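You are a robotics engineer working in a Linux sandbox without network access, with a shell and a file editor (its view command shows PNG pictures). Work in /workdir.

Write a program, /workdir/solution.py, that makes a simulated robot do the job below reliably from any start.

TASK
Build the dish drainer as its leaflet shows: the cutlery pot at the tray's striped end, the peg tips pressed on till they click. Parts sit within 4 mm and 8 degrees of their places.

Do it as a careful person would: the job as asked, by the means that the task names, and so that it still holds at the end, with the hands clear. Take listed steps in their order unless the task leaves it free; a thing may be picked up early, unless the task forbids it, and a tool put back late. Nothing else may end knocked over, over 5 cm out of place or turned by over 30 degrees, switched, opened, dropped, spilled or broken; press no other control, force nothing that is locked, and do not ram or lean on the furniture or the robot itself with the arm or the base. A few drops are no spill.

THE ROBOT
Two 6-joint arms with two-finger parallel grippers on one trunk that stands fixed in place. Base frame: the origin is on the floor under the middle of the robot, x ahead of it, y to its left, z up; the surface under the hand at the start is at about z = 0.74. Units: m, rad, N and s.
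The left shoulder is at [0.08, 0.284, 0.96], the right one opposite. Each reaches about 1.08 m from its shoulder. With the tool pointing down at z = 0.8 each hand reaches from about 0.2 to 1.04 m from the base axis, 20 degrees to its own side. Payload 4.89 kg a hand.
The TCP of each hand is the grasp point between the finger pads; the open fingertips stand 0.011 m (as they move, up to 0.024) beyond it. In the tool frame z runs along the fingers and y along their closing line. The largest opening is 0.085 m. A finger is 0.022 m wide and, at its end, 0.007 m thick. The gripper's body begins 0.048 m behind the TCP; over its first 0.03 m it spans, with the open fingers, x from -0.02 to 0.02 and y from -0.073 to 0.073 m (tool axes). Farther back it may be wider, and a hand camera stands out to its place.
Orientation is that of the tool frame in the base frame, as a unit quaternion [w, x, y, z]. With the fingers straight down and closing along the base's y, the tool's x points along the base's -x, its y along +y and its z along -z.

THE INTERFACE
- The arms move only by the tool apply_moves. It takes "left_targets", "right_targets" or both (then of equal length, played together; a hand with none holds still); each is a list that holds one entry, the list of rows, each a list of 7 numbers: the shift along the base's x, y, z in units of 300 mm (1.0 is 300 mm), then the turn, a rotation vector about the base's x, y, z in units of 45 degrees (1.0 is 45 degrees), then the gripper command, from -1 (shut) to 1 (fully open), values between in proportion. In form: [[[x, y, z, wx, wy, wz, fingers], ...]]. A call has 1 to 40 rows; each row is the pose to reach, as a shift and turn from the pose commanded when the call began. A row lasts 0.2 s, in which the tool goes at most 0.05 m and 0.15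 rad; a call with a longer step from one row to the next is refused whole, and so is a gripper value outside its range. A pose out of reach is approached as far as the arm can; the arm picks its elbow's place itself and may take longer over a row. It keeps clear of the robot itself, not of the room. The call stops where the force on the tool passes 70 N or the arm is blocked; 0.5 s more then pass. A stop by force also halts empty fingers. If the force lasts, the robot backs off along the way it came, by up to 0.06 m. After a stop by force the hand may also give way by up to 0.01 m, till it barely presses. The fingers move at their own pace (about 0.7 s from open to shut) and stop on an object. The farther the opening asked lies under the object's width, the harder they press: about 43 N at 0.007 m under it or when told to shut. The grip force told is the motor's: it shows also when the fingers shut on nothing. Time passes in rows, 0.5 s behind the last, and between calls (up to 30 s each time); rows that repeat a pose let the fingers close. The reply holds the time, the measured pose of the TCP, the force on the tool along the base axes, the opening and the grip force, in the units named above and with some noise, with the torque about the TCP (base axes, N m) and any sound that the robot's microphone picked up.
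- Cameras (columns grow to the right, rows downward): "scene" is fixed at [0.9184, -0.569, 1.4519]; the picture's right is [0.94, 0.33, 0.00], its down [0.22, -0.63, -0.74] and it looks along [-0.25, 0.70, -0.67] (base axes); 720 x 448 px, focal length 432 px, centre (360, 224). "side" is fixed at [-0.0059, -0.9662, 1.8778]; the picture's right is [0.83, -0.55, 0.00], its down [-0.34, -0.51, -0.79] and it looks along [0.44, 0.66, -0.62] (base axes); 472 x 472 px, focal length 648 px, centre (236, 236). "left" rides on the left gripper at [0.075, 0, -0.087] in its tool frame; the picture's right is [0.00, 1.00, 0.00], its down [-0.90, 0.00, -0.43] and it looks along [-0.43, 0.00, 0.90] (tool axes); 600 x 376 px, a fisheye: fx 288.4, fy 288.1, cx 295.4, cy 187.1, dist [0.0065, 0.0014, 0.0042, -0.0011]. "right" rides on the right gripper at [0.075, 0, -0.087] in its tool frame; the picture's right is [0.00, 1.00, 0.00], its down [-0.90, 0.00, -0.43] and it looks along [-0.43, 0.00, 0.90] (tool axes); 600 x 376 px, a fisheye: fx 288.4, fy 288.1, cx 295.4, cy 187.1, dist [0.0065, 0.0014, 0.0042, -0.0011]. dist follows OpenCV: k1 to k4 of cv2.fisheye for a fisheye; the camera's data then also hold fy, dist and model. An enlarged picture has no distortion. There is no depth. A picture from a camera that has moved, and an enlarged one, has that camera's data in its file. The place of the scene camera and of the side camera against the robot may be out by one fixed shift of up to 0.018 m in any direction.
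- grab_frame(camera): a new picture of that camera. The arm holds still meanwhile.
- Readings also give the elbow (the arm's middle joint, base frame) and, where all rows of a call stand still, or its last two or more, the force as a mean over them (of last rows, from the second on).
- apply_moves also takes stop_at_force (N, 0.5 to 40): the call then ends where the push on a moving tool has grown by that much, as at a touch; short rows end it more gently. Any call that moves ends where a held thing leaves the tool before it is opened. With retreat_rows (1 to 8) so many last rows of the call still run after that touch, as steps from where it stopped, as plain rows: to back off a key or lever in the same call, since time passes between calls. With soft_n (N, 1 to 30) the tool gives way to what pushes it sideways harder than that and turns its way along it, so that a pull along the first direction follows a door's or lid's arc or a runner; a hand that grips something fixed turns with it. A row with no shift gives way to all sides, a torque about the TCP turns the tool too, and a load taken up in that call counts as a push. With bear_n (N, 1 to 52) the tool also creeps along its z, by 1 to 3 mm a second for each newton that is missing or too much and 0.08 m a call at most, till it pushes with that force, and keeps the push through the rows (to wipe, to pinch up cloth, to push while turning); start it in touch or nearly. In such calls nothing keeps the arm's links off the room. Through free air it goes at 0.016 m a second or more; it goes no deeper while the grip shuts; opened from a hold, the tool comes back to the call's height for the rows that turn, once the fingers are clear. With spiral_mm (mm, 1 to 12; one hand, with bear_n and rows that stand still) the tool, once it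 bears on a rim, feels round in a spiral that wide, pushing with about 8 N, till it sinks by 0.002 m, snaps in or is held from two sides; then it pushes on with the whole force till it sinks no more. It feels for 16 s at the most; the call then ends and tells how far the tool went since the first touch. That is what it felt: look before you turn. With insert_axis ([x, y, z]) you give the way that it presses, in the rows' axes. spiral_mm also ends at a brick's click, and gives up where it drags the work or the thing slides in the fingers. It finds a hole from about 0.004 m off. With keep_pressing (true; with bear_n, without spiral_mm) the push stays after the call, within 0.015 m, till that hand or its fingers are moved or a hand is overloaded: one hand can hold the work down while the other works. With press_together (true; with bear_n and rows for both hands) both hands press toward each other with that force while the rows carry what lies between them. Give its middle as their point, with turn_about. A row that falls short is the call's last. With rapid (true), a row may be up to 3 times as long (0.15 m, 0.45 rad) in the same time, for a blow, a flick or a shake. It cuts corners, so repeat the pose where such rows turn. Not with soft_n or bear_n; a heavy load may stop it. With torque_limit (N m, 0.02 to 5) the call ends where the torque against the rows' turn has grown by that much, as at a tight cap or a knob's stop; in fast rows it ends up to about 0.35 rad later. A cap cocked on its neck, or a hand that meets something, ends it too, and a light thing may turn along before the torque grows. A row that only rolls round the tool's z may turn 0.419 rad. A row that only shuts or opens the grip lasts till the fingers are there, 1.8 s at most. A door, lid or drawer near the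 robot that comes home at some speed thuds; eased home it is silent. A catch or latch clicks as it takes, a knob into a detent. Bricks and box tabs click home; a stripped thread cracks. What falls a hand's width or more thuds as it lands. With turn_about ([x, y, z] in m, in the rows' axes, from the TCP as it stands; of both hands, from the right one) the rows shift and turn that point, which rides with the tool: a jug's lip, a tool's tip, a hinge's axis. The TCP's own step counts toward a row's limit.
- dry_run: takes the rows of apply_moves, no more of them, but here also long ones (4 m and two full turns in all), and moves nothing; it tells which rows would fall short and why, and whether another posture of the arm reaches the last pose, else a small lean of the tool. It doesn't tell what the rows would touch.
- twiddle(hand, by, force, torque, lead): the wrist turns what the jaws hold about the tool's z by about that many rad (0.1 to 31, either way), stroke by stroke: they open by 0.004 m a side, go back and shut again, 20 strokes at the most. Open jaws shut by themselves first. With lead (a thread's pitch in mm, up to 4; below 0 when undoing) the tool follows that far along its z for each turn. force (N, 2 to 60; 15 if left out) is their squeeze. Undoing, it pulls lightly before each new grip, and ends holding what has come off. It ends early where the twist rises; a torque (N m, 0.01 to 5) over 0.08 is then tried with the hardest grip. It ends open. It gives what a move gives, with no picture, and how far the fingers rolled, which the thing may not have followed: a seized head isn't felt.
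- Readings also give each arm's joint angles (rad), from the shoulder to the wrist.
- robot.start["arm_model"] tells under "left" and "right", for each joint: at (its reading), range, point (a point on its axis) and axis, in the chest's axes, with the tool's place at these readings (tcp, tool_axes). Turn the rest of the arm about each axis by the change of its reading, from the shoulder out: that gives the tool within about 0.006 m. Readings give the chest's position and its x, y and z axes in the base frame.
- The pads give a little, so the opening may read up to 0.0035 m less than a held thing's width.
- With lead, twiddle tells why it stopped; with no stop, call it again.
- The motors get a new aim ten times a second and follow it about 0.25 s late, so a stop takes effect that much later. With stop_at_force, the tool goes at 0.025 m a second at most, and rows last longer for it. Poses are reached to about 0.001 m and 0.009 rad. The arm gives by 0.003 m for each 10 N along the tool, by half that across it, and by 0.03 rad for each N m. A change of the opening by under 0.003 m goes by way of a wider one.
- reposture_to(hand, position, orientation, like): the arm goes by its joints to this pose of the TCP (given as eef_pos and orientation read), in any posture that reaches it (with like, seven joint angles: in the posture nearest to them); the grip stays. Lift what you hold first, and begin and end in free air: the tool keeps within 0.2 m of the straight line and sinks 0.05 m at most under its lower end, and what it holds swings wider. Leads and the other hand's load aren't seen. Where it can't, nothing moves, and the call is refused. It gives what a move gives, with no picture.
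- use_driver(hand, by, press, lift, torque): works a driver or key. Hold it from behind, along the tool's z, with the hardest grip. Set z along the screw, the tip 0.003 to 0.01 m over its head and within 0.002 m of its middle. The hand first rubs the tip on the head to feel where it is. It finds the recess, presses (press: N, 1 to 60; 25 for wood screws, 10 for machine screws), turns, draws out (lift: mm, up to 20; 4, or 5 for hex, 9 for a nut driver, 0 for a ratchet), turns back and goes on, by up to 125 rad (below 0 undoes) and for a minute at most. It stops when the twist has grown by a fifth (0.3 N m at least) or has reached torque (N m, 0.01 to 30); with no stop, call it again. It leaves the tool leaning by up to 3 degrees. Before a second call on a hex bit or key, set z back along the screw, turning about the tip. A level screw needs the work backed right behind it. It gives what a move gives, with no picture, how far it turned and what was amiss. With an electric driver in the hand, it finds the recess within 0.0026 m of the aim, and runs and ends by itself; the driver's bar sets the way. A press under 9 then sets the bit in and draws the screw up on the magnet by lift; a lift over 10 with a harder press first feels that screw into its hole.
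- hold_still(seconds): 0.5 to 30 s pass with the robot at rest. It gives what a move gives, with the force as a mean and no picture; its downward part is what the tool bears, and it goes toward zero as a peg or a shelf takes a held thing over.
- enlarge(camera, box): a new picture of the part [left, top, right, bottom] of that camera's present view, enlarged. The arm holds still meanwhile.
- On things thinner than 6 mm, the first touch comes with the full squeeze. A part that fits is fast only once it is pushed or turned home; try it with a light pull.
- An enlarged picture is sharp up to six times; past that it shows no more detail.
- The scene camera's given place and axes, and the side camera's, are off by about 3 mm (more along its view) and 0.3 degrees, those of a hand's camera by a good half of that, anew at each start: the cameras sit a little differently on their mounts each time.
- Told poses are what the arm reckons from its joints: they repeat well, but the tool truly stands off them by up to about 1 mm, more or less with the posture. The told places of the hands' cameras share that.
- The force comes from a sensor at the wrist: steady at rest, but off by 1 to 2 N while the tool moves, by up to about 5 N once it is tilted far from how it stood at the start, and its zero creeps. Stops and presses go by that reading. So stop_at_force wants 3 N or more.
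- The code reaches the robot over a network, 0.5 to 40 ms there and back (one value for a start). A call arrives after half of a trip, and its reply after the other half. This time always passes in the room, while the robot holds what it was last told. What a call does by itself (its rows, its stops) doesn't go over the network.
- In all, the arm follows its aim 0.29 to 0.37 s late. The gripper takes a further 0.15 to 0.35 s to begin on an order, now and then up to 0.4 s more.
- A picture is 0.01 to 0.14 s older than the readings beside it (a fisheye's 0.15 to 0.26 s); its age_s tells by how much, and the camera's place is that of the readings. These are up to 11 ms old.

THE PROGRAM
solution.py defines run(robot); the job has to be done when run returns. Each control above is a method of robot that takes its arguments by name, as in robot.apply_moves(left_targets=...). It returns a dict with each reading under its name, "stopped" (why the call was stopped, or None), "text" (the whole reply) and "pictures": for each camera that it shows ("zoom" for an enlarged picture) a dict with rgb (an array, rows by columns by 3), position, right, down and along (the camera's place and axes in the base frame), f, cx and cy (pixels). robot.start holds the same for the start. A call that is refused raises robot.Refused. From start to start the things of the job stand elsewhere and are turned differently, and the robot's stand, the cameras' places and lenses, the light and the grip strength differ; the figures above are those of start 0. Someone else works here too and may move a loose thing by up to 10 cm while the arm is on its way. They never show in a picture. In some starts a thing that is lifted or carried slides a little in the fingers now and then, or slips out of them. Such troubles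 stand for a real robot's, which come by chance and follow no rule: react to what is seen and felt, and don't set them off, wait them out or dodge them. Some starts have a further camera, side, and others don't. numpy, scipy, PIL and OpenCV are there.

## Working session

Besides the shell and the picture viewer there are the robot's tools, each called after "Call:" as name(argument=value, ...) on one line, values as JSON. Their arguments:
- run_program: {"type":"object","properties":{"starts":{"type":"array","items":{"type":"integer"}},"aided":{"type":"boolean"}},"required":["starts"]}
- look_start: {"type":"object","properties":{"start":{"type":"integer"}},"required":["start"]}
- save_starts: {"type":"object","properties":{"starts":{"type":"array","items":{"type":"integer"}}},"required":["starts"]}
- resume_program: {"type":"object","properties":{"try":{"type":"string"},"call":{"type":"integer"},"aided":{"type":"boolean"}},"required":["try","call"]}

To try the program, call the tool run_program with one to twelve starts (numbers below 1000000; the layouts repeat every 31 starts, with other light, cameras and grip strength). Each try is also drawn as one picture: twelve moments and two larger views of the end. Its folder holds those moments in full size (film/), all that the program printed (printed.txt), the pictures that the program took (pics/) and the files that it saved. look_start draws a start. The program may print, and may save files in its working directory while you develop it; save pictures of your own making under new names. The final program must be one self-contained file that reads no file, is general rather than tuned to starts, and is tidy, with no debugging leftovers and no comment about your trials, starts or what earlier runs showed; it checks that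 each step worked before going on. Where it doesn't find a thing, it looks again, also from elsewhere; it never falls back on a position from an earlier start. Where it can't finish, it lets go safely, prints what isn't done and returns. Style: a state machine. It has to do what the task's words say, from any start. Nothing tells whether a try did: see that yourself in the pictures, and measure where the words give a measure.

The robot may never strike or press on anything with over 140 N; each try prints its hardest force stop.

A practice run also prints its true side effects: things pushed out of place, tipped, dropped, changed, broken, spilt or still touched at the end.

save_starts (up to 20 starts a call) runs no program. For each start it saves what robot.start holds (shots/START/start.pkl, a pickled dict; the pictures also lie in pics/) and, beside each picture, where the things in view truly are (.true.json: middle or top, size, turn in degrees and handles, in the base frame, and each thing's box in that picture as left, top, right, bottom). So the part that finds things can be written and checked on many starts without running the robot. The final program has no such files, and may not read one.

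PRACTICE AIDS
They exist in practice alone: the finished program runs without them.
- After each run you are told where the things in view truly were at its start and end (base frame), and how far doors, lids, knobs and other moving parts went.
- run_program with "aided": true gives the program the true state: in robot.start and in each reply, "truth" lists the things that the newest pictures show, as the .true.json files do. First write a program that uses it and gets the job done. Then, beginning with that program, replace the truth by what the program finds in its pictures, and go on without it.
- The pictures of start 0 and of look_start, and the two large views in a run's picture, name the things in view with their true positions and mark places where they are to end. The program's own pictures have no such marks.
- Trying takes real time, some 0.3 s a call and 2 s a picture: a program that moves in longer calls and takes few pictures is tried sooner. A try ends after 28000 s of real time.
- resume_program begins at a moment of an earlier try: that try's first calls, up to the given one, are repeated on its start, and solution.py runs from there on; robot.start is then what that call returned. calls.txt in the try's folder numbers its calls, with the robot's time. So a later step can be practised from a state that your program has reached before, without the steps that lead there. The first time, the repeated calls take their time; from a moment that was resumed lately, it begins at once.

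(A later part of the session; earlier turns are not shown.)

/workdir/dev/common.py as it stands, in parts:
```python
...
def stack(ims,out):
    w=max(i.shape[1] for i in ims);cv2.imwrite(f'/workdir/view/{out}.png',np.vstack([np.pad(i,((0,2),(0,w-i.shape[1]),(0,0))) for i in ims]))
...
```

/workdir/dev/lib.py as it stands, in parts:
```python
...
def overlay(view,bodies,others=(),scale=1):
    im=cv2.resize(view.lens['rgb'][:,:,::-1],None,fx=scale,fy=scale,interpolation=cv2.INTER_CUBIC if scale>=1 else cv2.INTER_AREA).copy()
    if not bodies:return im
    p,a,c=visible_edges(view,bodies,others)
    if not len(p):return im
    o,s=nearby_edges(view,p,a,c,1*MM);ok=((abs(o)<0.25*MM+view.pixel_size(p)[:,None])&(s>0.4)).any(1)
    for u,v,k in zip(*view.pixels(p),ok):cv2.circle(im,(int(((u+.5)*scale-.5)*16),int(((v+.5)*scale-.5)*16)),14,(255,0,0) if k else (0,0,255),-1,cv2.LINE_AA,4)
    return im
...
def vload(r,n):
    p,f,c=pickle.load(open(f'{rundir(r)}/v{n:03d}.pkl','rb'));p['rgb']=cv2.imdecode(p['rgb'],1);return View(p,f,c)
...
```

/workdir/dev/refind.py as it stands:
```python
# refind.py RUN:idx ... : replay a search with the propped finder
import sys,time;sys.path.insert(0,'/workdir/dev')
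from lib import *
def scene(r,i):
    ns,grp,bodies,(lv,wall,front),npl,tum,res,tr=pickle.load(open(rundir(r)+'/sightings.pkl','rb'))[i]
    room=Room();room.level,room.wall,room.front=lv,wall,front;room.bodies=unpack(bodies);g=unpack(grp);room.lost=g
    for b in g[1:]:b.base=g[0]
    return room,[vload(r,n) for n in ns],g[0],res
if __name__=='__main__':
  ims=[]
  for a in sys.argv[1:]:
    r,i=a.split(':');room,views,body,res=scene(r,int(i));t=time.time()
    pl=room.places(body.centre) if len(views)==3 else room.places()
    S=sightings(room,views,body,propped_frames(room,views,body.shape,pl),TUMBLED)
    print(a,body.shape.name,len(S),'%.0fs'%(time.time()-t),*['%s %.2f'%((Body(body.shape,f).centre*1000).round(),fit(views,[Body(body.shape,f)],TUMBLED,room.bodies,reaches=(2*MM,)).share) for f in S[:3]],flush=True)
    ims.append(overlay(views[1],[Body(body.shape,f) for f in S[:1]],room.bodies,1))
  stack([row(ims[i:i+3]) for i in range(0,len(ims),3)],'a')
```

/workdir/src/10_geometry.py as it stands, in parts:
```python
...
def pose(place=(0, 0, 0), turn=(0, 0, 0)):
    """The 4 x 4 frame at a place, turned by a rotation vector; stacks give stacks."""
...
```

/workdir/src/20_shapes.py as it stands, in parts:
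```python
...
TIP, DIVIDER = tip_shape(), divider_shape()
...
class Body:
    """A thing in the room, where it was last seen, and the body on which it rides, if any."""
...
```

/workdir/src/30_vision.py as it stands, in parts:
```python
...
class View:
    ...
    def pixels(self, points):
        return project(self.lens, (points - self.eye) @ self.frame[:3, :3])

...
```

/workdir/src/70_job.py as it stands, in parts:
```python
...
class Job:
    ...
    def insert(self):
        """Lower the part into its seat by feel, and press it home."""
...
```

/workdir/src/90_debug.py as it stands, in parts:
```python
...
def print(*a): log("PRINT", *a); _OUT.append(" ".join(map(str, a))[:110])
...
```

Call:
run_program(starts=[53,54,55,56,57,58,59,60,61,62,63,64], aided=true)

```text
start 53: the program ran to its end; ended at 1333 s after 612 calls; force stops 0; side effects: none; picture: runs/017_start53/film.png
truly, at the start (base frame, m): enamel drainer tray middle [0.811, 0.052, 0.747], turned -88.0 degrees; notched bearer middle [0.902, 0.314, 0.754], turned 96.0 degrees; drilled rail middle [0.767, 0.243, 0.753], turned 2.0 degrees; notched bearer middle [0.798, 0.481, 0.754], turned -92.0 degrees; drilled rail middle [0.623, 0.319, 0.753], turned 179.0 degrees; short peg middle [0.652, -0.158, 0.784], turned -90.0 degrees; short peg middle [0.652, -0.206, 0.784], turned -90.0 degrees; short peg middle [0.702, -0.158, 0.784], turned -90.0 degrees; short peg middle [0.702, -0.206, 0.784], turned -90.0 degrees; short peg middle [0.752, -0.158, 0.784], turned -90.0 degrees; short peg middle [0.752, -0.206, 0.784], turned -90.0 degrees; long peg middle [0.802, -0.158, 0.806], turned -90.0 degrees; long peg middle [0.802, -0.206, 0.806], turned -90.0 degrees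; cutlery pot middle [0.821, -0.302, 0.782], turned -100.0 degrees; pot divider middle [0.857, -0.182, 0.793], turned -90.0 degrees; peg tip middle [0.623, -0.292, 0.749], turned 174.0 degrees
truly, at the end (base frame, m): enamel drainer tray middle [0.613, 0.042, 0.747], turned -87.0 degrees; notched bearer middle [0.609, 0.147, 0.758], turned 93.0 degrees; drilled rail middle [0.664, 0.044, 0.769], turned -87.0 degrees; notched bearer middle [0.62, -0.063, 0.758], turned 93.0 degrees; drilled rail middle [0.564, 0.04, 0.769], turned -87.0 degrees; short peg middle [0.653, -0.16, 0.784], turned -97.0 degrees; short peg middle [0.652, -0.206, 0.784], turned -90.0 degrees; short peg middle [0.702, -0.158, 0.784], turned -90.0 degrees; short peg middle [0.702, -0.206, 0.784], turned -90.0 degrees; short peg middle [0.752, -0.158, 0.784], turned -90.0 degrees; short peg middle [0.752, -0.206, 0.784], turned -90.0 degrees; long peg middle [0.567, -0.005, 0.828], turned -76.0 degrees; long peg middle [0.666, -0.001, 0.828], turned -60.0 degrees; cutlery pot middle [0.618, -0.033, 0.824], turned -87.0 degrees; pot divider middle [0.71, -0.116, 0.781], turned 3.0 degrees; peg tip middle [0.567, -0.005, 0.889], turned -156.0 degrees
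FORCED rail 5
FORCED rail 11
FORCED pot 12
FORCED divider 11
confirm: the divider does not show.
Not done, still to be fitted: divider, short peg, 
seated 9 calls 612 3140s {'grab': 90, 'appl': 857, 'enla': 149}

start 54: the program ran to its end; ended at 618 s after 323 calls; force stops 0; side effects: none; picture: runs/017_start54/film.png
truly, at the start (base frame, m): enamel drainer tray middle [0.69, 0.077, 0.747], turned -93.0 degrees; notched bearer middle [0.593, 0.517, 0.754], turned -95.0 degrees; drilled rail middle [0.626, 0.276, 0.753], turned -178.0 degrees; notched bearer middle [0.672, 0.426, 0.754], turned -75.0 degrees; drilled rail middle [0.75, 0.342, 0.753], turned -178.0 degrees; short peg middle [0.552, -0.158, 0.784], turned -90.0 degrees; short peg middle [0.552, -0.206, 0.784], turned -90.0 degrees; short peg middle [0.602, -0.158, 0.784], turned -90.0 degrees; short peg middle [0.602, -0.206, 0.784], turned -90.0 degrees; short peg middle [0.652, -0.158, 0.784], turned -90.0 degrees; short peg middle [0.652, -0.206, 0.784], turned -90.0 degrees; long peg middle [0.702, -0.158, 0.806], turned -90.0 degrees; long peg middle [0.702, -0.206, 0.806], turned -90.0 degrees; cutlery pot middle [0.867, -0.294, 0.782], turned -99.0 degrees; pot divider middle [0.757, -0.182, 0.793], turned -90.0 degrees; peg tip middle [0.656, -0.301, 0.749], turned -85.0 degrees
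truly, at the end (base frame, m): enamel drainer tray middle [0.611, 0.048, 0.747], turned -93.0 degrees; notched bearer middle [0.616, 0.153, 0.758], turned -92.0 degrees; drilled rail middle [0.561, 0.05, 0.769], turned -92.0 degrees; notched bearer middle [0.606, -0.057, 0.758], turned -93.0 degrees; drilled rail middle [0.661, 0.046, 0.769], turned -92.0 degrees; short peg middle [0.552, -0.158, 0.784], turned -90.0 degrees; short peg middle [0.552, -0.206, 0.784], turned -90.0 degrees; short peg middle [0.602, -0.158, 0.784], turned -90.0 degrees; short peg middle [0.602, -0.206, 0.784], turned -90.0 degrees; short peg middle [0.652, -0.158, 0.784], turned -90.0 degrees; short peg middle [0.652, -0.206, 0.784], turned -90.0 degrees; long peg middle [0.559, 0.005, 0.828], turned -74.0 degrees; long peg middle [0.659, 0.0, 0.828], turned -61.0 degrees; cutlery pot middle [0.608, -0.028, 0.824], turned -92.0 degrees; pot divider middle [0.608, -0.043, 0.837], turned -93.0 degrees; peg tip middle [0.659, 0.0, 0.889], turned -24.0 degrees
set_aside: the bearer is not where it should be.
FORCED tip 4
Not done, still to be fitted: short peg, short peg
seated 10 calls 323 1270s {'grab': 56, 'appl': 369, 'enla': 60}

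start 55: the program ran to its end; ended at 720 s after 325 calls; force stops 0; side effects: none; picture: runs/017_start55/film.png
truly, at the start (base frame, m): enamel drainer tray middle [0.658, 0.111, 0.747], turned -169.0 degrees; notched bearer middle [0.787, 0.461, 0.754], turned -93.0 degrees; drilled rail middle [0.677, 0.299, 0.753], turned -2.0 degrees; notched bearer middle [0.728, 0.555, 0.754], turned -90.0 degrees; drilled rail middle [0.779, 0.375, 0.753], turned -5.0 degrees; short peg middle [0.602, -0.108, 0.784], turned -90.0 degrees; short peg middle [0.602, -0.156, 0.784], turned -90.0 degrees; short peg middle [0.652, -0.108, 0.784], turned -90.0 degrees; short peg middle [0.652, -0.156, 0.784], turned -90.0 degrees; short peg middle [0.702, -0.108, 0.784], turned -90.0 degrees; short peg middle [0.702, -0.156, 0.784], turned -90.0 degrees; long peg middle [0.752, -0.108, 0.806], turned -90.0 degrees; long peg middle [0.752, -0.156, 0.806], turned -90.0 degrees; cutlery pot middle [0.748, -0.263, 0.782], turned -107.0 degrees; pot divider middle [0.807, -0.132, 0.793], turned -90.0 degrees; peg tip middle [0.537, -0.186, 0.749], turned -120.0 degrees
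truly, at the end (base frame, m): enamel drainer tray middle [0.597, 0.041, 0.747], turned -168.0 degrees; notched bearer middle [0.7, 0.062, 0.758], turned -169.0 degrees; drilled rail middle [0.588, 0.089, 0.769], turned -168.0 degrees; notched bearer middle [0.495, 0.019, 0.758], turned -169.0 degrees; drilled rail middle [0.608, -0.008, 0.769], turned -168.0 degrees; short peg middle [0.602, -0.108, 0.784], turned -90.0 degrees; short peg middle [0.602, -0.156, 0.784], turned -90.0 degrees; short peg middle [0.652, -0.108, 0.784], turned -90.0 degrees; short peg middle [0.652, -0.156, 0.784], turned -90.0 degrees; short peg middle [0.702, -0.108, 0.784], turned -88.0 degrees; short peg middle [0.702, -0.156, 0.784], turned -90.0 degrees; long peg middle [0.544, 0.08, 0.828], turned -75.0 degrees; long peg middle [0.563, -0.017, 0.828], turned -75.0 degrees; cutlery pot middle [0.524, 0.026, 0.824], turned -169.0 degrees; pot divider middle [0.702, -0.055, 0.75], turned 91.0 degrees; peg tip middle [0.563, -0.017, 0.889], turned -105.0 degrees
FORCED pot 6
FORCED divider 8
choose: no hand can get at the divider.
Not done, still to be fitted: short peg, short peg
seated 9 calls 325 2067s {'grab': 69, 'appl': 485, 'enla': 63}

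start 56: the program ran to its end; ended at 886 s after 421 calls; force stops 0; side effects: none; picture: runs/017_start56/film.png
truly, at the start (base frame, m): enamel drainer tray middle [0.884, 0.062, 0.747], turned -152.0 degrees; notched bearer middle [0.916, 0.4, 0.754], turned -85.0 degrees; drilled rail middle [0.904, 0.26, 0.753], turned 2.0 degrees; notched bearer middle [0.955, 0.489, 0.754], turned 115.0 degrees; drilled rail middle [0.93, 0.342, 0.753], turned -1.0 degrees; short peg middle [0.802, -0.158, 0.784], turned -90.0 degrees; short peg middle [0.802, -0.206, 0.784], turned -90.0 degrees; short peg middle [0.852, -0.158, 0.784], turned -90.0 degrees; short peg middle [0.852, -0.206, 0.784], turned -90.0 degrees; short peg middle [0.902, -0.158, 0.784], turned -90.0 degrees; short peg middle [0.902, -0.206, 0.784], turned -90.0 degrees; long peg middle [0.952, -0.158, 0.806], turned -90.0 degrees; long peg middle [0.952, -0.206, 0.806], turned -90.0 degrees; cutlery pot middle [0.94, -0.324, 0.782], turned -6.0 degrees; pot divider middle [1.007, -0.182, 0.793], turned -90.0 degrees; peg tip middle [0.689, -0.204, 0.749], turned -165.0 degrees
truly, at the end (base frame, m): enamel drainer tray middle [0.684, -0.047, 0.747], turned -151.0 degrees; notched bearer middle [0.776, 0.005, 0.758], turned -151.0 degrees; drilled rail middle [0.66, -0.003, 0.769], turned -151.0 degrees; notched bearer middle [0.592, -0.097, 0.758], turned 29.0 degrees; drilled rail middle [0.708, -0.09, 0.769], turned -151.0 degrees; short peg middle [0.802, -0.158, 0.784], turned -90.0 degrees; short peg middle [0.802, -0.206, 0.784], turned -90.0 degrees; short peg middle [0.852, -0.158, 0.784], turned -90.0 degrees; short peg middle [0.852, -0.206, 0.784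], turned -90.0 degrees; short peg middle [0.9, -0.158, 0.784], turned -89.0 degrees; short peg middle [0.9, -0.207, 0.784], turned -91.0 degrees; long peg middle [0.621, -0.025, 0.828], turned -73.0 degrees; long peg middle [0.669, -0.112, 0.828], turned -75.0 degrees; cutlery pot middle [0.619, -0.083, 0.824], turned -152.0 degrees; pot divider middle [0.604, -0.091, 0.837], turned -152.0 degrees; peg tip middle [0.621, -0.025, 0.889], turned -98.0 degrees
FORCED bearer 12
FORCED tip 3
FORCED tip 16
FORCED divider 4
Not done, still to be fitted: short peg, short peg
seated 10 calls 421 1929s {'grab': 71, 'appl': 527, 'enla': 76}

start 57: the program ran to its end; ended at 733 s after 345 calls; force stops 0; side effects: none; picture: runs/017_start57/film.png
truly, at the start (base frame, m): enamel drainer tray middle [0.843, 0.039, 0.747], turned -98.0 degrees; notched bearer middle [0.69, 0.527, 0.754], turned -65.0 degrees; drilled rail middle [0.78, 0.24, 0.753], turned 4.0 degrees; notched bearer middle [0.73, 0.408, 0.754], turned -80.0 degrees; drilled rail middle [0.671, 0.333, 0.753], turned -8.0 degrees; short peg middle [0.702, -0.158, 0.784], turned -90.0 degrees; short peg middle [0.702, -0.206, 0.784], turned -90.0 degrees; short peg middle [0.752, -0.158, 0.784], turned -90.0 degrees; short peg middle [0.752, -0.206, 0.784], turned -90.0 degrees; short peg middle [0.802, -0.158, 0.784], turned -90.0 degrees; short peg middle [0.802, -0.206, 0.784], turned -90.0 degrees; long peg middle [0.852, -0.158, 0.806], turned -90.0 degrees; long peg middle [0.852, -0.206, 0.806], turned -90.0 degrees; cutlery pot middle [0.968, -0.316, 0.782], turned -125.0 degrees; pot divider middle [0.907, -0.182, 0.793], turned -90.0 degrees; peg tip middle [0.589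, -0.209, 0.749], turned 138.0 degrees
truly, at the end (base frame, m): enamel drainer tray middle [0.605, 0.04, 0.747], turned -97.0 degrees; notched bearer middle [0.593, -0.064, 0.758], turned -97.0 degrees; drilled rail middle [0.655, 0.034, 0.769], turned -97.0 degrees; notched bearer middle [0.619, 0.145, 0.758], turned -97.0 degrees; drilled rail middle [0.556, 0.046, 0.769], turned -97.0 degrees; short peg middle [0.701, -0.158, 0.784], turned -100.0 degrees; short peg middle [0.702, -0.206, 0.784], turned -90.0 degrees; short peg middle [0.752, -0.158, 0.784], turned -90.0 degrees; short peg middle [0.752, -0.206, 0.784], turned -90.0 degrees; short peg middle [0.802, -0.158, 0.784], turned -90.0 degrees; short peg middle [0.802, -0.206, 0.784], turned -90.0 degrees; long peg middle [0.55, 0.001, 0.828], turned -75.0 degrees; long peg middle [0.649, -0.011, 0.828], turned -60.0 degrees; cutlery pot middle [0.595, -0.035, 0.824], turned -97.0 degrees; pot divider middle [0.741, -0.108, 0.742], turned -82.0 degrees; peg tip middle [0.55, 0.001, 0.889], turned 152.0 degrees
FORCED bearer 16
FORCED pot 14
FORCED divider 8
grasp: the fingers did not get the divider.
choose: no hand can get at the divider.
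Not done, still to be fitted: short peg, short peg
seated 9 calls 345 2062s {'grab': 72, 'appl': 463, 'enla': 63}

start 58: the program ran to its end; ended at 1742 s after 611 calls; force stops 0; side effects: none; picture: runs/017_start58/film.png
truly, at the start (base frame, m): enamel drainer tray middle [0.789, 0.061, 0.747], turned 153.0 degrees; notched bearer middle [0.937, 0.361, 0.754], turned -113.0 degrees; drilled rail middle [0.874, 0.255, 0.753], turned 0.0 degrees; notched bearer middle [0.728, 0.481, 0.754], turned 117.0 degrees; drilled rail middle [0.651, 0.328, 0.753], turned 6.0 degrees; short peg middle [0.752, -0.158, 0.784], turned -90.0 degrees; short peg middle [0.752, -0.206, 0.784], turned -90.0 degrees; short peg middle [0.802, -0.158, 0.784], turned -90.0 degrees; short peg middle [0.802, -0.206, 0.784], turned -90.0 degrees; short peg middle [0.852, -0.158, 0.784], turned -90.0 degrees; short peg middle [0.852, -0.206, 0.784], turned -90.0 degrees; long peg middle [0.902, -0.158, 0.806], turned -90.0 degrees; long peg middle [0.902, -0.206, 0.806], turned -90.0 degrees; cutlery pot middle [1.012, -0.325, 0.782], turned -90.0 degrees; pot divider middle [0.957, -0.182, 0.793], turned -90.0 degrees; peg tip middle [0.646, -0.199, 0.749], turned -8.0 degrees
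truly, at the end (base frame, m): enamel drainer tray middle [0.628, 0.05, 0.747], turned 153.0 degrees; notched bearer middle [0.535, 0.098, 0.758], turned -27.0 degrees; drilled rail middle [0.605, 0.006, 0.769], turned 153.0 degrees; notched bearer middle [0.722, 0.003, 0.758], turned 153.0 degrees; drilled rail middle [0.652, 0.095, 0.769], turned 153.0 degrees; short peg middle [0.752, -0.158, 0.784], turned -90.0 degrees; short peg middle [0.752, -0.206, 0.784], turned -90.0 degrees; short peg middle [0.802, -0.158, 0.784], turned -90.0 degrees; short peg middle [0.802, -0.206, 0.784], turned -90.0 degrees; short peg middle [0.852, -0.158, 0.784], turned -90.0 degrees; short peg middle [0.852, -0.206, 0.784], turned -90.0 degrees; long peg middle [0.902, -0.158, 0.806], turned -90.0 degrees; long peg middle [0.902, -0.206, 0.806], turned -90.0 degrees; cutlery pot middle [1.012, -0.325, 0.782], turned -90.0 degrees; pot divider middle [0.957, -0.182, 0.793], turned -90.0 degrees; peg tip middle [0.646, -0.199, 0.749], turned -8.0 degrees
FORCED bearer 7
grasp: the fingers did not get the bearer.
approach: the rail is not where it should be.
FORCED rail 3
FORCED rail 24
check: the tip is not where it should be.
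approach: the tip is not where it should be.
seated 3 calls 611 3648s {'grab': 125, 'appl': 1041, 'enla': 94}

start 59: the program ran to its end; ended at 1535 s after 663 calls; force stops 0; side effects: none; picture: runs/017_start59/film.png
truly, at the start (base frame, m): enamel drainer tray middle [0.607, 0.145, 0.747], turned 175.0 degrees; notched bearer middle [0.677, 0.451, 0.754], turned -70.0 degrees; drilled rail middle [0.582, 0.313, 0.753], turned -2.0 degrees; notched bearer middle [0.692, 0.567, 0.754], turned -74.0 degrees; drilled rail middle [0.616, 0.37, 0.753], turned 2.0 degrees; short peg middle [0.502, -0.108, 0.784], turned -90.0 degrees; short peg middle [0.502, -0.156, 0.784], turned -90.0 degrees; short peg middle [0.552, -0.108, 0.784], turned -90.0 degrees; short peg middle [0.552, -0.156, 0.784], turned -90.0 degrees; short peg middle [0.602, -0.108, 0.784], turned -90.0 degrees; short peg middle [0.602, -0.156, 0.784], turned -90.0 degrees; long peg middle [0.652, -0.108, 0.806], turned -90.0 degrees; long peg middle [0.652, -0.156, 0.806], turned -90.0 degrees; cutlery pot middle [0.818, -0.259, 0.782], turned 151.0 degrees; pot divider middle [0.707, -0.132, 0.793], turned -90.0 degrees; peg tip middle [0.442, -0.169, 0.749], turned 4.0 degrees
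truly, at the end (base frame, m): enamel drainer tray middle [0.567, 0.095, 0.747], turned 175.0 degrees; notched bearer middle [0.672, 0.086, 0.758], turned 175.0 degrees; drilled rail middle [0.572, 0.144, 0.769], turned 175.0 degrees; notched bearer middle [0.463, 0.104, 0.758], turned -5.0 degrees; drilled rail middle [0.562, 0.042, 0.774], turned 174.0 degrees; short peg middle [0.502, -0.108, 0.784], turned -90.0 degrees; short peg middle [0.502, -0.156, 0.784], turned -90.0 degrees; short peg middle [0.552, -0.108, 0.784], turned -90.0 degrees; short peg middle [0.552, -0.156, 0.784], turned -90.0 degrees; short peg middle [0.602, -0.108, 0.784], turned -90.0 degrees; short peg middle [0.602, -0.156, 0.784], turned -90.0 degrees; long peg middle [0.527, 0.149, 0.828], turned -62.0 degrees; long peg middle [0.515, 0.048, 0.832], turned -73.0 degrees; cutlery pot middle [0.49, 0.102, 0.826], turned 174.0 degrees; pot divider middle [0.344, 0.26, 0.742], turned 90.0 degrees; peg tip middle [0.537, 0.114, 0.754], turned -119.0 degrees
FORCED pot 21
FORCED tip 6
FORCED tip 18
choose: no hand can get at the tip.
confirm: the tip does not show.
FORCED divider 22
insert: the divider stopped +65 mm from its seat.
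seated 8 calls 663 3251s {'grab': 131, 'appl': 1081, 'enla': 132}

start 60: the program ran to its end; ended at 944 s after 430 calls; force stops 0; side effects: none; picture: runs/017_start60/film.png
truly, at the start (base frame, m): enamel drainer tray middle [0.636, 0.074, 0.747], turned -91.0 degrees; notched bearer middle [0.719, 0.398, 0.754], turned -84.0 degrees; drilled rail middle [0.655, 0.261, 0.753], turned -1.0 degrees; notched bearer middle [0.487, 0.45, 0.754], turned 101.0 degrees; drilled rail middle [0.719, 0.316, 0.753], turned 3.0 degrees; short peg middle [0.552, -0.158, 0.784], turned -90.0 degrees; short peg middle [0.552, -0.206, 0.784], turned -90.0 degrees; short peg middle [0.602, -0.158, 0.784], turned -90.0 degrees; short peg middle [0.602, -0.206, 0.784], turned -90.0 degrees; short peg middle [0.652, -0.158, 0.784], turned -90.0 degrees; short peg middle [0.652, -0.206, 0.784], turned -90.0 degrees; long peg middle [0.702, -0.158, 0.806], turned -90.0 degrees; long peg middle [0.702, -0.206, 0.806], turned -90.0 degrees; cutlery pot middle [0.697, -0.318, 0.782], turned -174.0 degrees; pot divider middle [0.757, -0.182, 0.793], turned -90.0 degrees; peg tip middle [0.572, -0.298, 0.749], turned 159.0 degrees
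truly, at the end (base frame, m): enamel drainer tray middle [0.596, 0.055, 0.747], turned -90.0 degrees; notched bearer middle [0.596, -0.049, 0.758], turned -90.0 degrees; drilled rail middle [0.546, 0.057, 0.769], turned -90.0 degrees; notched bearer middle [0.597, 0.161, 0.758], turned 90.0 degrees; drilled rail middle [0.646, 0.056, 0.769], turned -90.0 degrees; short peg middle [0.552, -0.158, 0.784], turned -90.0 degrees; short peg middle [0.552, -0.206, 0.784], turned -90.0 degrees; short peg middle [0.602, -0.158, 0.784], turned -90.0 degrees; short peg middle [0.602, -0.206, 0.784], turned -90.0 degrees; short peg middle [0.652, -0.158, 0.784], turned -90.0 degrees; short peg middle [0.652, -0.206, 0.784], turned -90.0 degrees; long peg middle [0.546, 0.012, 0.828], turned -79.0 degrees; long peg middle [0.645, 0.011, 0.828], turned -34.0 degrees; cutlery pot middle [0.594, -0.018, 0.824], turned -91.0 degrees; pot divider middle [0.594, -0.034, 0.837], turned -91.0 degrees; peg tip middle [0.645, 0.011, 0.889], turned 138.0 degrees
FORCED rail 14
FORCED rail 6
FORCED pot 3
FORCED tip 3
FORCED tip 10
Not done, still to be fitted: short peg, short peg
seated 10 calls 430 2698s {'grab': 83, 'appl': 680, 'enla': 85}

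start 61: the program ran to its end; ended at 1539 s after 628 calls; force stops 0; side effects: none; picture: runs/017_start61/film.png
truly, at the start (base frame, m): enamel drainer tray middle [0.787, 0.091, 0.747], turned -92.0 degrees; notched bearer middle [0.723, 0.399, 0.754], turned -94.0 degrees; drilled rail middle [0.583, 0.173, 0.753], turned -87.0 degrees; notched bearer middle [0.652, 0.491, 0.754], turned -121.0 degrees; drilled rail middle [0.775, 0.315, 0.753], turned 3.0 degrees; short peg middle [0.652, -0.158, 0.784], turned -90.0 degrees; short peg middle [0.652, -0.206, 0.784], turned -90.0 degrees; short peg middle [0.702, -0.158, 0.784], turned -90.0 degrees; short peg middle [0.702, -0.206, 0.784], turned -90.0 degrees; short peg middle [0.752, -0.158, 0.784], turned -90.0 degrees; short peg middle [0.752, -0.206, 0.784], turned -90.0 degrees; long peg middle [0.802, -0.158, 0.806], turned -90.0 degrees; long peg middle [0.802, -0.206, 0.806], turned -90.0 degrees; cutlery pot middle [0.832, -0.304, 0.782], turned 41.0 degrees; pot divider middle [0.857, -0.182, 0.793], turned -90.0 degrees; peg tip middle [0.633, -0.248, 0.749], turned -145.0 degrees
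truly, at the end (base frame, m): enamel drainer tray middle [0.632, 0.042, 0.747], turned -83.0 degrees; notched bearer middle [0.62, 0.146, 0.758], turned -83.0 degrees; drilled rail middle [0.584, 0.036, 0.769], turned -83.0 degrees; notched bearer middle [0.646, -0.062, 0.758], turned 97.0 degrees; drilled rail middle [0.683, 0.048, 0.769], turned -83.0 degrees; short peg middle [0.654, -0.156, 0.784], turned -90.0 degrees; short peg middle [0.652, -0.205, 0.784], turned -83.0 degrees; short peg middle [0.702, -0.158, 0.784], turned -90.0 degrees; short peg middle [0.702, -0.206, 0.784], turned -89.0 degrees; short peg middle [0.75, -0.159, 0.784], turned -100.0 degrees; short peg middle [0.75, -0.205, 0.784], turned -79.0 degrees; long peg middle [0.589, -0.009, 0.828], turned -74.0 degrees; long peg middle [0.688, 0.003, 0.828], turned -60.0 degrees; cutlery pot middle [0.642, -0.033, 0.824], turned -83.0 degrees; pot divider middle [0.644, -0.049, 0.837], turned -83.0 degrees; peg tip middle [0.663, -0.041, 0.798], turned 101.0 degrees
solution.py:1958: UserWarning: Gimbal lock detected. Setting third angle to zero since it is not possible to uniquely determine all angles.
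  found = best_fit(views, group, starts, room.leeway(first), room.bodies, reaches=FAR_TO_NEAR[1:])
FORCED rail 5
draw_tray: the tray is not where it should be.
FORCED pot 13
FORCED tip 13
confirm: the tip does not show.
choose: no hand can get at the tip.
FORCED divider 20
seated 9 calls 628 3374s {'grab': 115, 'appl': 1031, 'enla': 139}

start 62: the program ran to its end; ended at 1630 s after 656 calls; force stops 0; side effects: none; picture: runs/017_start62/film.png
truly, at the start (base frame, m): enamel drainer tray middle [0.792, 0.153, 0.747], turned 160.0 degrees; notched bearer middle [0.704, 0.518, 0.754], turned -90.0 degrees; drilled rail middle [0.764, 0.352, 0.753], turned 10.0 degrees; notched bearer middle [0.778, 0.622, 0.754], turned -106.0 degrees; drilled rail middle [0.782, 0.437, 0.753], turned 1.0 degrees; short peg middle [0.702, -0.058, 0.784], turned -90.0 degrees; short peg middle [0.702, -0.106, 0.784], turned -90.0 degrees; short peg middle [0.752, -0.058, 0.784], turned -90.0 degrees; short peg middle [0.752, -0.106, 0.784], turned -90.0 degrees; short peg middle [0.802, -0.058, 0.784], turned -90.0 degrees; short peg middle [0.802, -0.106, 0.784], turned -90.0 degrees; long peg middle [0.852, -0.058, 0.806], turned -90.0 degrees; long peg middle [0.852, -0.106, 0.806], turned -90.0 degrees; cutlery pot middle [0.831, -0.222, 0.782], turned -88.0 degrees; pot divider middle [0.907, -0.082, 0.793], turned -90.0 degrees; peg tip middle [0.657, -0.155, 0.749], turned -156.0 degrees
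truly, at the end (base frame, m): enamel drainer tray middle [0.573, 0.123, 0.747], turned 161.0 degrees; notched bearer middle [0.672, 0.088, 0.758], turned -19.0 degrees; drilled rail middle [0.59, 0.171, 0.769], turned 160.0 degrees; notched bearer middle [0.474, 0.158, 0.758], turned 160.0 degrees; drilled rail middle [0.556, 0.076, 0.769], turned 161.0 degrees; short peg middle [0.702, -0.058, 0.784], turned -90.0 degrees; short peg middle [0.702, -0.106, 0.784], turned -90.0 degrees; short peg middle [0.752, -0.058, 0.784], turned -90.0 degrees; short peg middle [0.752, -0.106, 0.784], turned -90.0 degrees; short peg middle [0.802, -0.058, 0.784], turned -90.0 degrees; short peg middle [0.802, -0.106, 0.784], turned -90.0 degrees; long peg middle [0.547, 0.186, 0.828], turned -60.0 degrees; long peg middle [0.514, 0.091, 0.828], turned -76.0 degrees; cutlery pot middle [0.501, 0.148, 0.824], turned 160.0 degrees; pot divider middle [0.485, 0.154, 0.837], turned 160.0 degrees; peg tip middle [0.532, 0.165, 0.797], turned 32.0 degrees
solution.py:1958: UserWarning: Gimbal lock detected. Setting third angle to zero since it is not possible to uniquely determine all angles.
  found = best_fit(views, group, starts, room.leeway(first), room.bodies, reaches=FAR_TO_NEAR[1:])
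solution.py:1553: UserWarning: Gimbal lock detected. Setting third angle to zero since it is not possible to uniquely determine all angles.
  state = state()
approach: the rail is not where it should be.
FORCED pot 5
FORCED tip 14
FORCED tip 20
choose: no hand can get at the tip.
FORCED divider 16
approach: the tip is not where it should be.
seated 9 calls 656 3325s {'grab': 114, 'appl': 1025, 'enla': 126}

start 63: the program ran to its end; ended at 948 s after 446 calls; force stops 0; side effects: none; picture: runs/017_start63/film.png
truly, at the start (base frame, m): enamel drainer tray middle [0.551, 0.164, 0.747], turned 6.0 degrees; notched bearer middle [0.591, 0.47, 0.754], turned 73.0 degrees; drilled rail middle [0.623, 0.309, 0.753], turned -1.0 degrees; notched bearer middle [0.65, 0.572, 0.754], turned 67.0 degrees; drilled rail middle [0.727, 0.378, 0.753], turned -10.0 degrees; short peg middle [0.502, -0.108, 0.784], turned -90.0 degrees; short peg middle [0.502, -0.156, 0.784], turned -90.0 degrees; short peg middle [0.552, -0.108, 0.784], turned -90.0 degrees; short peg middle [0.552, -0.156, 0.784], turned -90.0 degrees; short peg middle [0.602, -0.108, 0.784], turned -90.0 degrees; short peg middle [0.602, -0.156, 0.784], turned -90.0 degrees; long peg middle [0.652, -0.108, 0.806], turned -90.0 degrees; long peg middle [0.652, -0.156, 0.806], turned -90.0 degrees; cutlery pot middle [0.816, -0.211, 0.782], turned -91.0 degrees; pot divider middle [0.707, -0.132, 0.793], turned -90.0 degrees; peg tip middle [0.638, -0.236, 0.749], turned 94.0 degrees
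truly, at the end (base frame, m): enamel drainer tray middle [0.551, 0.163, 0.747], turned 6.0 degrees; notched bearer middle [0.447, 0.15, 0.758], turned 6.0 degrees; drilled rail middle [0.557, 0.112, 0.769], turned 6.0 degrees; notched bearer middle [0.655, 0.173, 0.758], turned 6.0 degrees; drilled rail middle [0.546, 0.211, 0.769], turned 6.0 degrees; short peg middle [0.502, -0.108, 0.784], turned -79.0 degrees; short peg middle [0.502, -0.156, 0.784], turned -90.0 degrees; short peg middle [0.552, -0.108, 0.784], turned -76.0 degrees; short peg middle [0.552, -0.156, 0.784], turned -90.0 degrees; short peg middle [0.602, -0.108, 0.784], turned -90.0 degrees; short peg middle [0.602, -0.156, 0.784], turned -90.0 degrees; long peg middle [0.764, 0.052, 0.746], turned 57.0 degrees; long peg middle [0.55, -0.012, 0.746], turned 153.0 degrees; cutlery pot middle [0.489, -0.002, 0.802], turned -133.0 degrees; pot divider middle [0.31, 0.28, 0.789], turned 0.0 degrees; peg tip middle [0.546, 0.051, 0.751], turned -141.0 degrees
FORCED pot 5
FORCED tip 5
FORCED tip 11
FORCED divider 18
grasp: the fingers did not get the divider.
carry: the tray is not where it should be.
confirm: the tray does not show.
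seated 9 calls 446 2394s {'grab': 98, 'appl': 685, 'enla': 83}

start 64: the program ran to its end; ended at 806 s after 375 calls; force stops 0; side effects: none; picture: runs/017_start64/film.png
truly, at the start (base frame, m): enamel drainer tray middle [0.791, 0.058, 0.747], turned -92.0 degrees; notched bearer middle [0.536, 0.103, 0.754], turned 152.0 degrees; drilled rail middle [0.753, 0.271, 0.753], turned 9.0 degrees; notched bearer middle [0.671, 0.491, 0.754], turned -118.0 degrees; drilled rail middle [0.714, 0.381, 0.753], turned -5.0 degrees; short peg middle [0.652, -0.158, 0.784], turned -90.0 degrees; short peg middle [0.652, -0.206, 0.784], turned -90.0 degrees; short peg middle [0.702, -0.158, 0.784], turned -90.0 degrees; short peg middle [0.702, -0.206, 0.784], turned -90.0 degrees; short peg middle [0.752, -0.158, 0.784], turned -90.0 degrees; short peg middle [0.752, -0.206, 0.784], turned -90.0 degrees; long peg middle [0.802, -0.158, 0.806], turned -90.0 degrees; long peg middle [0.802, -0.206, 0.806], turned -90.0 degrees; cutlery pot middle [0.777, -0.321, 0.782], turned -19.0 degrees; pot divider middle [0.857, -0.182, 0.793], turned -90.0 degrees; peg tip middle [0.586, -0.165, 0.749], turned -43.0 degrees
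truly, at the end (base frame, m): enamel drainer tray middle [0.596, 0.05, 0.747], turned -90.0 degrees; notched bearer middle [0.596, 0.155, 0.758], turned 90.0 degrees; drilled rail middle [0.546, 0.05, 0.769], turned -90.0 degrees; notched bearer middle [0.596, -0.055, 0.758], turned 90.0 degrees; drilled rail middle [0.646, 0.049, 0.769], turned -90.0 degrees; short peg middle [0.652, -0.159, 0.784], turned -86.0 degrees; short peg middle [0.65, -0.209, 0.784], turned -101.0 degrees; short peg middle [0.7, -0.156, 0.784], turned -94.0 degrees; short peg middle [0.702, -0.205, 0.784], turned -93.0 degrees; short peg middle [0.752, -0.158, 0.784], turned -102.0 degrees; short peg middle [0.754, -0.207, 0.784], turned -87.0 degrees; long peg middle [0.546, 0.006, 0.828], turned -75.0 degrees; long peg middle [0.646, 0.005, 0.828], turned -60.0 degrees; cutlery pot middle [0.596, -0.025, 0.824], turned -90.0 degrees; pot divider middle [0.595, -0.042, 0.837], turned -90.0 degrees; peg tip middle [0.546, 0.006, 0.889], turned -28.0 degrees
draw_tray: the rail is not where it should be.
FORCED rail 7
FORCED pot 12
Not done, still to be fitted: short peg, short peg
seated 10 calls 375 2454s {'grab': 76, 'appl': 568, 'enla': 69}
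```

```bash
cd /workdir/runs; grep -n "gone\|find#\|confirm#\|plan \|PRINT" 017_start58/log.txt | cut -c1-150 | sed -n '1,200p' | awk 'NR>6' | head -70
```

```text
30:   find#6 v12 bearer 4 [727.3 480.1 740.5] r[-152.8   -0.    -0. ] 2.2s
31:   find#7 v12 tip 2 [ 645.5 -200.3  739.7] r[-0. -0. -0.] 1.4s
32:   find#8 v12 tip 1 [ 779.8 -275.4  739.7] r[ 0. -0. -0.] 1.2s
35:   plan tray left cost 0.1 grip [  0.  -93.5  15. ] tilt 0 draw_tray 0.1s goal [627.5  49.7 740.5] r[152.6  -0.   -0. ]
48:   plan bearer left cost 6.5 grip [ 0.   0.  27.5] tilt 30 carry 0.5s goal [721.1   1.9 743.6] r[-117.4    0.     0. ]
60:PRINT FORCED bearer 7
62:PRINT Setback in carry: the bearer has slipped out of the fingers.
76:   gone v23 bearer True 0.16 671/992
77:   gone v23 bearer True 0.16 513/597
78:   gone v23 bearer True 0.20 530/599
79:   gone v23 bearer True 0.22 501/601
80:   gone v23 bearer True 0.08 600/815
81:   find#9 v23 bearer 8 [729.5 414.3 751. ] r[-9.6  0.2 90.9] 37.5s
86:   confirm#5 v26 bearer starts 8 share 0.96 n594 [729.4 414.5 750.3] r[170.4  -0.1 -90.1]
87:   confirm#6 v26 bearer starts 4 share 0.96 n594 [729.4 414.5 750.3] r[-9.6  0.1 90. ]
90:   plan bearer left cost 8.9 grip [ 0.   0.  27.5] tilt 30 set_aside 7.7s goal [ 512.  -140.   744.1] r[120.   0.   0.]
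109:   plan bearer left cost 0.3 grip [ 0.  0. 19.] tilt 0 carry 0.0s goal [720.7   1.8 743.5] r[-117.3    0.     0. ]
137:   plan bearer left cost 0.3 grip [ 0.  0. 19.] tilt 0 carry 0.1s goal [534.4  98.7 743.6] r[-117.3    0.     0. ]
149:PRINT Setback in carry: the bearer has slipped out of the fingers.
163:   gone v45 bearer True 0.13 599/952
164:   gone v45 bearer False 0.20 258/836
165:   gone v45 bearer False 0.18 271/836
166:   gone v45 bearer False 0.19 295/836
167:   gone v45 bearer True 0.00 545/630
168:   find#10 v45 bearer 7 [791.7 289.  750. ] r[-176.    -0.    89.9] 34.1s
173:   confirm#18 v48 bearer starts 7 share 0.94 n505 [791.6 289.1 750.6] r[-176.    -0.3   89.7]
174:   confirm#19 v48 bearer starts 4 share 0.94 n514 [791.6 289.1 750.6] r[  4.    0.3 -89.7]
177:   plan bearer left cost 11.2 grip [  0. -10.  14.] tilt 10 set_aside 113.8s goal [ 505.1 -151.9  755.1] r[150.   0.  90.]
185:PRINT Setback in grasp: the fingers did not get the bearer.
191:   plan bearer left cost 10.2 grip [ 0.   0.  27.5] tilt 15 set_aside 62.2s goal [ 505.1 -128.1  755.1] r[30.  0. 90.]
197:   plan bearer left cost 20.7 grip [ 0.   0.  27.5] tilt 25 set_aside 116.3s goal [ 505.1 -128.1  755.1] r[30.  0. 90.]
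205:PRINT Setback in grasp: the fingers did not get the bearer.
211:   plan bearer left cost 17.1 grip [ 0.  0. 32.] tilt 25 set_aside 67.4s goal [ 523.9 -146.9  755.1] r[-120.    0.   90.]
216:   gone v55 rail True 0.32 227/227
217:PRINT Setback in approach: the rail is not where it should be.
230:   gone v61 rail True 0.29 675/1226
231:   find#11 v61 rail 53 [647.8 337.9 739.6] r[ 7.2 -0.   0.3] 23.8s
236:   confirm#26 v64 rail starts 7 share 1.00 n626 [647.8 338.5 739.4] r[ 7.2 -0.   0.9]
237:   confirm#27 v64 rail starts 4 share 1.00 n626 [647.8 338.5 739.4] r[ 7.2 -0.   0.9]
240:   plan bearer left cost 4.1 grip [ 0.   0.  30.5] tilt 0 set_aside 14.6s goal [ 523.9 -146.9  755.1] r[-120.    0.   90.]
259:   plan bearer left cost 7.8 grip [ 0.   0.  27.5] tilt 30 carry 1.0s goal [534.3  97.8 743.6] r[-117.2    0.     0. ]
286:   plan rail right cost 6.6 grip [ 0.  0. 15.] tilt 20 carry 0.5s goal [651.3  93.8 755.2] r[152.8   0.    0. ]
300:PRINT FORCED rail 3
302:PRINT Setback in carry: the rail has slipped out of the fingers.
316:   gone v83 rail True 0.16 1172/1366
317:   gone v83 rail True 0.13 827/1013
318:   gone v83 rail True 0.14 838/1013
319:   gone v83 rail True 0.16 1132/1296
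320:   gone v83 rail True 0.21 1171/1357
321:   find#12 v83 rail 26 [648.7 319.1 740.5] r[22.  -0.1 -0.3] 57.9s
328:   confirm#39 v86 rail starts 12 share 0.92 n679 [648.  318.7 740.1] r[21.9 -0.1 -0.3]
329:   confirm#40 v86 rail starts 4 share 0.92 n679 [648.  318.7 740. ] r[21.9 -0.1 -0.3]
332:   plan rail left cost 0.5 grip [ 0.  0. 15.] tilt 0 carry 0.1s goal [651.4  93.7 755.8] r[152.8   0.    0. ]
344:PRINT FORCED rail 24
346:PRINT Setback in carry: the rail has slipped out of the fingers.
360:   gone v93 rail True 0.16 760/1289
361:   gone v93 rail True 0.27 962/1293
362:   gone v93 rail True 0.26 976/1293
363:   gone v93 rail True 0.26 974/1293
364:   gone v93 rail True 0.00 605/820
365:   find#13 v93 rail 18 [686.9 108.  769.8] r[110.3   7.4 -82.7] 21.1s
370:   confirm#44 v96 rail starts 12 share 0.92 n859 [686.8 108.  770.7] r[110.3   7.5 -82.6]
371:   confirm#45 v96 rail starts 4 share 0.92 n859 [686.8 108.  770.7] r[110.3   7.5 -82.6]
374:   plan rail left cost 6.2 grip [  0. -13.  13.] tilt 7 set_aside 28.3s goal [579.6 380.  751.7] r[ 90.   0. -36.]
383:PRINT Setback in grasp: the rail has slipped out of the fingers.
397:   gone v103 rail False 0.93 1061/1215
398:   gone v103 rail True 0.26 912/1289
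399:   gone v103 rail True 0.22 934/1289
400:   gone v103 rail True 0.23 927/1290
401:   gone v103 rail False 0.93 1061/1214
```

```bash
cd /workdir/runs; grep -n "gone.*tip\|find#\|confirm#\|plan \|PRINT" 017_start58/log.txt | cut -c1-130 | awk -F: '$1>401' | head -40; sed -n '138,149p;375,383p' 017_start58/log.txt | cut -c1-170
```

```text
402:   find#14 v103 rail 17 [689.1 108.1 770.4] r[108.7   7.5 -84. ] 18.2s
407:   confirm#49 v106 rail starts 14 share 0.95 n847 [689.3 108.6 770.8] r[108.6   7.6 -84.1]
408:   confirm#50 v106 rail starts 4 share 0.95 n847 [689.3 108.6 770.8] r[108.6   7.7 -84.1]
411:   plan rail left cost 6.2 grip [  0. -13.  13.] tilt 6 set_aside 18.9s goal [572.  372.4 751.7] r[  0.   0. -36.]
431:   plan rail right cost 6.6 grip [ 0.  0. 15.] tilt 20 carry 0.1s goal [650.3  93.5 756. ] r[152.7   0.    0. ]
464:   plan rail left cost 0.1 grip [ 0.  0. 15.] tilt 0 set_aside 0.4s goal [792.  280.  744.1] r[-30.   0.   0.]
485:   plan rail left cost 0.4 grip [ 0.  0. 15.] tilt 0 carry 0.0s goal [605.8   5.1 756.2] r[152.9   0.    0. ]
513:   gone v129 tip True 0.37 49/91
514:PRINT Setback in check: the tip is not where it should be.
530:   gone v135 tip False 0.88 372/509
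531:   find#15 v135 tip 15 [ 646.  -199.5  740.3] r[-177.6   -0.    -2.5] 1.9s
536:   confirm#73 v138 tip starts 13 share 0.97 n296 [ 645.9 -199.5  739.8] r[0.1 0.3 0.9]
537:   confirm#74 v138 tip starts 18 share 0.97 n296 [ 645.9 -199.5  739.8] r[-179.8   -0.3   -0.9]
540:   plan rail left cost 0.0 grip [ 0.  0. 15.] tilt 0 carry 0.0s goal [605.8   5.3 756.6] r[152.9   0.    0. ]
546:   gone v139 tip True 0.38 54/91
547:PRINT Setback in approach: the tip is not where it should be.
562:   gone v145 tip False 0.91 301/507
563:   find#16 v145 tip 39 [ 647.3 -199.7  740.3] r[-117.5    3.6    3.9] 4.5s
568:   confirm#78 v148 tip starts 13 share 0.98 n305 [ 646.3 -199.6  740.2] r[-179.9    0.1    0.1]
569:   confirm#79 v148 tip starts 18 share 0.98 n306 [ 646.3 -199.7  740.2] r[-0.  -0.1 -0.1]
572:   plan rail left cost 0.0 grip [ 0.  0. 15.] tilt 0 carry 0.0s goal [605.8   5.2 756.6] r[152.9   0.    0. ]
578:   gone v149 tip True 0.36 54/91
579:PRINT Setback in approach: the tip is not where it should be.
594:   gone v155 tip False 0.90 474/508
595:   find#17 v155 tip 13 [ 646.3 -199.9  739.5] r[152.9   0.2  -0.7] 2.3s
600:   confirm#83 v158 tip starts 13 share 0.98 n292 [ 646.7 -199.5  739.3] r[151.5   0.2  -0.7]
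601:   confirm#84 v158 tip starts 18 share 0.98 n293 [ 646.6 -199.6  739.3] r[ 0. -0. -0.]
604:   plan rail left cost 0.0 grip [ 0.  0. 15.] tilt 0 carry 0.0s goal [605.8   5.2 756.6] r[152.9   0.    0. ]
610:   gone v159 tip True 0.37 50/91
611:PRINT Setback in approach: the tip is not where it should be.
626:   gone v165 tip False 0.88 303/505
627:   find#18 v165 tip 23 [ 646.2 -199.8  740.2] r[ 0.  -1.1  0.2] 3.0s
632:   confirm#88 v168 tip starts 11 share 0.93 n315 [ 646.5 -199.7  740.3] r[-1.1 -1.1  0.2]
633:   confirm#89 v168 tip starts 18 share 0.93 n312 [ 646.2 -199.7  740.4] r[ 0.  0. -0.]
636:   plan rail left cost 0.0 grip [ 0.  0. 15.] tilt 0 carry 0.0s goal [605.6   5.2 757.1] r[152.9   0.    0. ]
642:   gone v169 tip True 0.40 46/91
643:PRINT Setback in approach: the tip is not where it should be.
658:   gone v175 tip False 0.83 296/504
659:   find#19 v175 tip 26 [ 646.6 -200.   740. ] r[-133.8    1.6    1.6] 2.2s
664:   confirm#93 v178 tip starts 13 share 0.98 n300 [ 646.  -199.8  740.7] r[-0.  -0.3 -0.4]
APPROACH bearer
     c108 t249 l n22  [935.7 358.5 824.3] F [ 0.1  0.2 -0.1] w35.3 g0
     c109 t250 l n3  [935.9 359.4 824.5] F [ 0.4  0.6 -0.1] w35.3 g0
   track#15 v40 bearer(1) share 0.92 n292 d[ 1.1  0.9 -0.6] t[0.  0.  0.1] -> [937.1 360.1 739.5] r[-22.9   0.    0. ]
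GRASP bearer
     c112 t252 l n4  [937.3 360.1 803.8] F [0.  0.4 0.3] w35.3 g0
     c113 t254 l n8 stop_a=8 [937.6 360.  773.7] F [0.5 0.4 0.1] w35.3 g0
     c114 t256 l n4  [937.5 360.  773.7] F [-0.1  0.6  0. ] w22.1 g28
     c115 t258 l n7  [937.4 359.9 803.6] F [ 0.2  0.5 -0.9] w22.1 g28
CARRY bearer
     c116 t261 l n22  [709.3 240.8 854.6] F [ 0.2  0.3 -0.5] w0.0 g21 stopped in row 15 (left hand): the held thing left the tool; the commanded pose is now the measured 
PRINT Setback in carry: the bearer has slipped out of the fingers.
APPROACH rail
     c277 t770 l n19  [683.7 108.7 849.7] F [ 0.4  1.9 -0.4] w39.2 g0
   track#46 v98 rail(1) share 0.97 n235 d[0.4 0.1 0.3] t[ 0.6 -1.6  0.1] -> [687.2 108.1 771.5] r[110.2   7.4 -84.3]
GRASP rail
     c280 t771 l n4  [679.4 106.6 830.9] F [0.3 1.2 0.3] w39.2 g0
     c281 t774 l n8 stop_a=8 [677.2 106.4 800.7] F [0.7 1.6 0.6] w39.2 g0
     c282 t776 l n4  [677.2 106.4 800.8] F [0.3 1.9 0.4] w26.0 g28
     c283 t778 l n7  [676.9 106.6 830.8] F [ 0.4  1.5 -0.2] w0.0 g22 stopped in row 7 (left hand): the held thing left the tool; the commanded pose is now the measured on
PRINT Setback in grasp: the rail has slipped out of the fingers.
```

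```bash
cd /workdir; cat dev/vw.py dev/tr.py; cat > /tmp/a.py <<'E'
import sys,warnings;warnings.simplefilter('ignore');sys.path.insert(0,'/workdir/dev')
from refind import *
v=vload('017_start58',139);b=Body(TIP,pose((0.646,-0.1995,0.74)));print(norm(v.eye-b.centre),v.pixels(b.centre))
ims=[overlay(v,[b])]
for s in (53,55,57,59,62):
    ims.append(cv2.resize(cv2.imread(sorted(glob.glob(f'/workdir/runs/017_start{s}/film/*'))[-1]),(600,376)))
print(sorted(glob.glob(f'/workdir/runs/017_start{s}/film/*')))
stack([row(ims[:1])],'a')
E
python /tmp/a.py
```

```text
# vw.py scale RUN:view ... -> view/a.png
import sys;sys.path.insert(0,'/workdir/dev')
from lib import *
sc=float(sys.argv[1]);ims=[]
for a in sys.argv[2:]:
    r,n=a.split(':');im=overlay(vload(r,int(n)),[],(),sc);cv2.putText(im,a,(4,16),0,0.55,(255,0,255),1);ims.append(im)
n=int(1850/(600*sc));stack([row(ims[i:i+n]) for i in range(0,len(ims),n)],'a')
# tr.py RUN scale idx[f]...  -> view/a.png ; suffix f = fisheye view
import sys;sys.path.insert(0,'/workdir/dev')
from lib import *
r=sys.argv[1];sc=float(sys.argv[2]);T=tracks(r);ims=[]
for a in sys.argv[3:]:
    if ':' in a:r,a=a.split(':');T=tracks(r)
    t=T[int(a.rstrip('f'))];v=vload(r,t[0][0 if a.endswith('f') else -1]);B=unpack(t[1]);O=unpack(t[2])
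    if t[5]:B=[b.moved(t[5][0]) for b in B]
    im=overlay(v,B,O,sc);cv2.putText(im,r+':'+a,(4,16),0,0.55,(255,0,255),1);ims.append(im)
n=int(1850/(600*sc));stack([row(ims[i:i+n]) for i in range(0,len(ims),n)],'a')
0.3133005070471291 (np.float32(130.71544), np.float32(295.54636))
['/workdir/runs/017_start62/film/00_0s.png', '/workdir/runs/017_start62/film/01_47s.png', '/workdir/runs/017_start62/film/02_103s.png', '/workdir/runs/017_start62/film/03_184s.png', '/workdir/runs/017_start62/film/04_258s.png', '/workdir/runs/017_start62/film/05_359s.png', '/workdir/runs/017_start62/film/06_450s.png', '/workdir/runs/017_start62/film/07_655s.png', '/workdir/runs/017_start62/film/08_924s.png', '/workdir/runs/017_start62/film/09_1269s.png', '/workdir/runs/017_start62/film/10_1451s.png', '/workdir/runs/017_start62/film/11_1630s.png']
```

View /workdir/view/a.png

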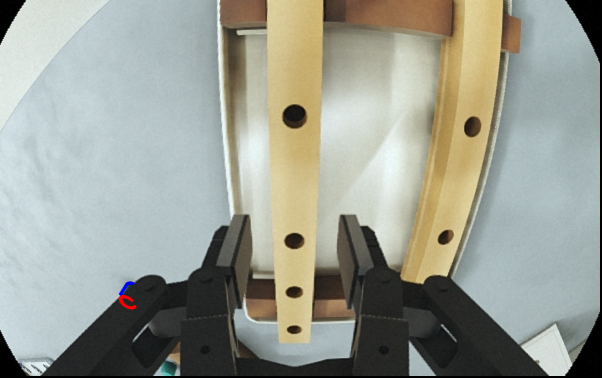

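```bash
cd /workdir; cat > dev/mask.py <<'E'
import sys,warnings;warnings.simplefilter('ignore');sys.path.insert(0,'/workdir/dev')
from refind import *
seen={}
for n in range(7,120):
    v=vload('016_start41',n)
    if v.lens.get('model')!='fisheye':continue
    k=round(v.free.mean(),2)*100//1+round((~v.free[230]).nonzero()[0][20:-20].std()/6)*1000 if (~v.free[230]).sum()>45 else 0
    seen.setdefault(k//1000,v)
ims=[]
for k in sorted(seen):
    v=seen[k];im=v.lens['rgb'][:,:,::-1].copy();c,_=cv2.findContours(np.uint8(v.free),cv2.RETR_LIST,cv2.CHAIN_APPROX_NONE);cv2.drawContours(im,c,-1,(0,0,255),1);ims.append(im[170:])
print(len(ims));ims=ims[:6]
stack([row(ims[i:i+3]) for i in range(0,len(ims),3)],'a')
E
python dev/mask.py
```

```text
11
```

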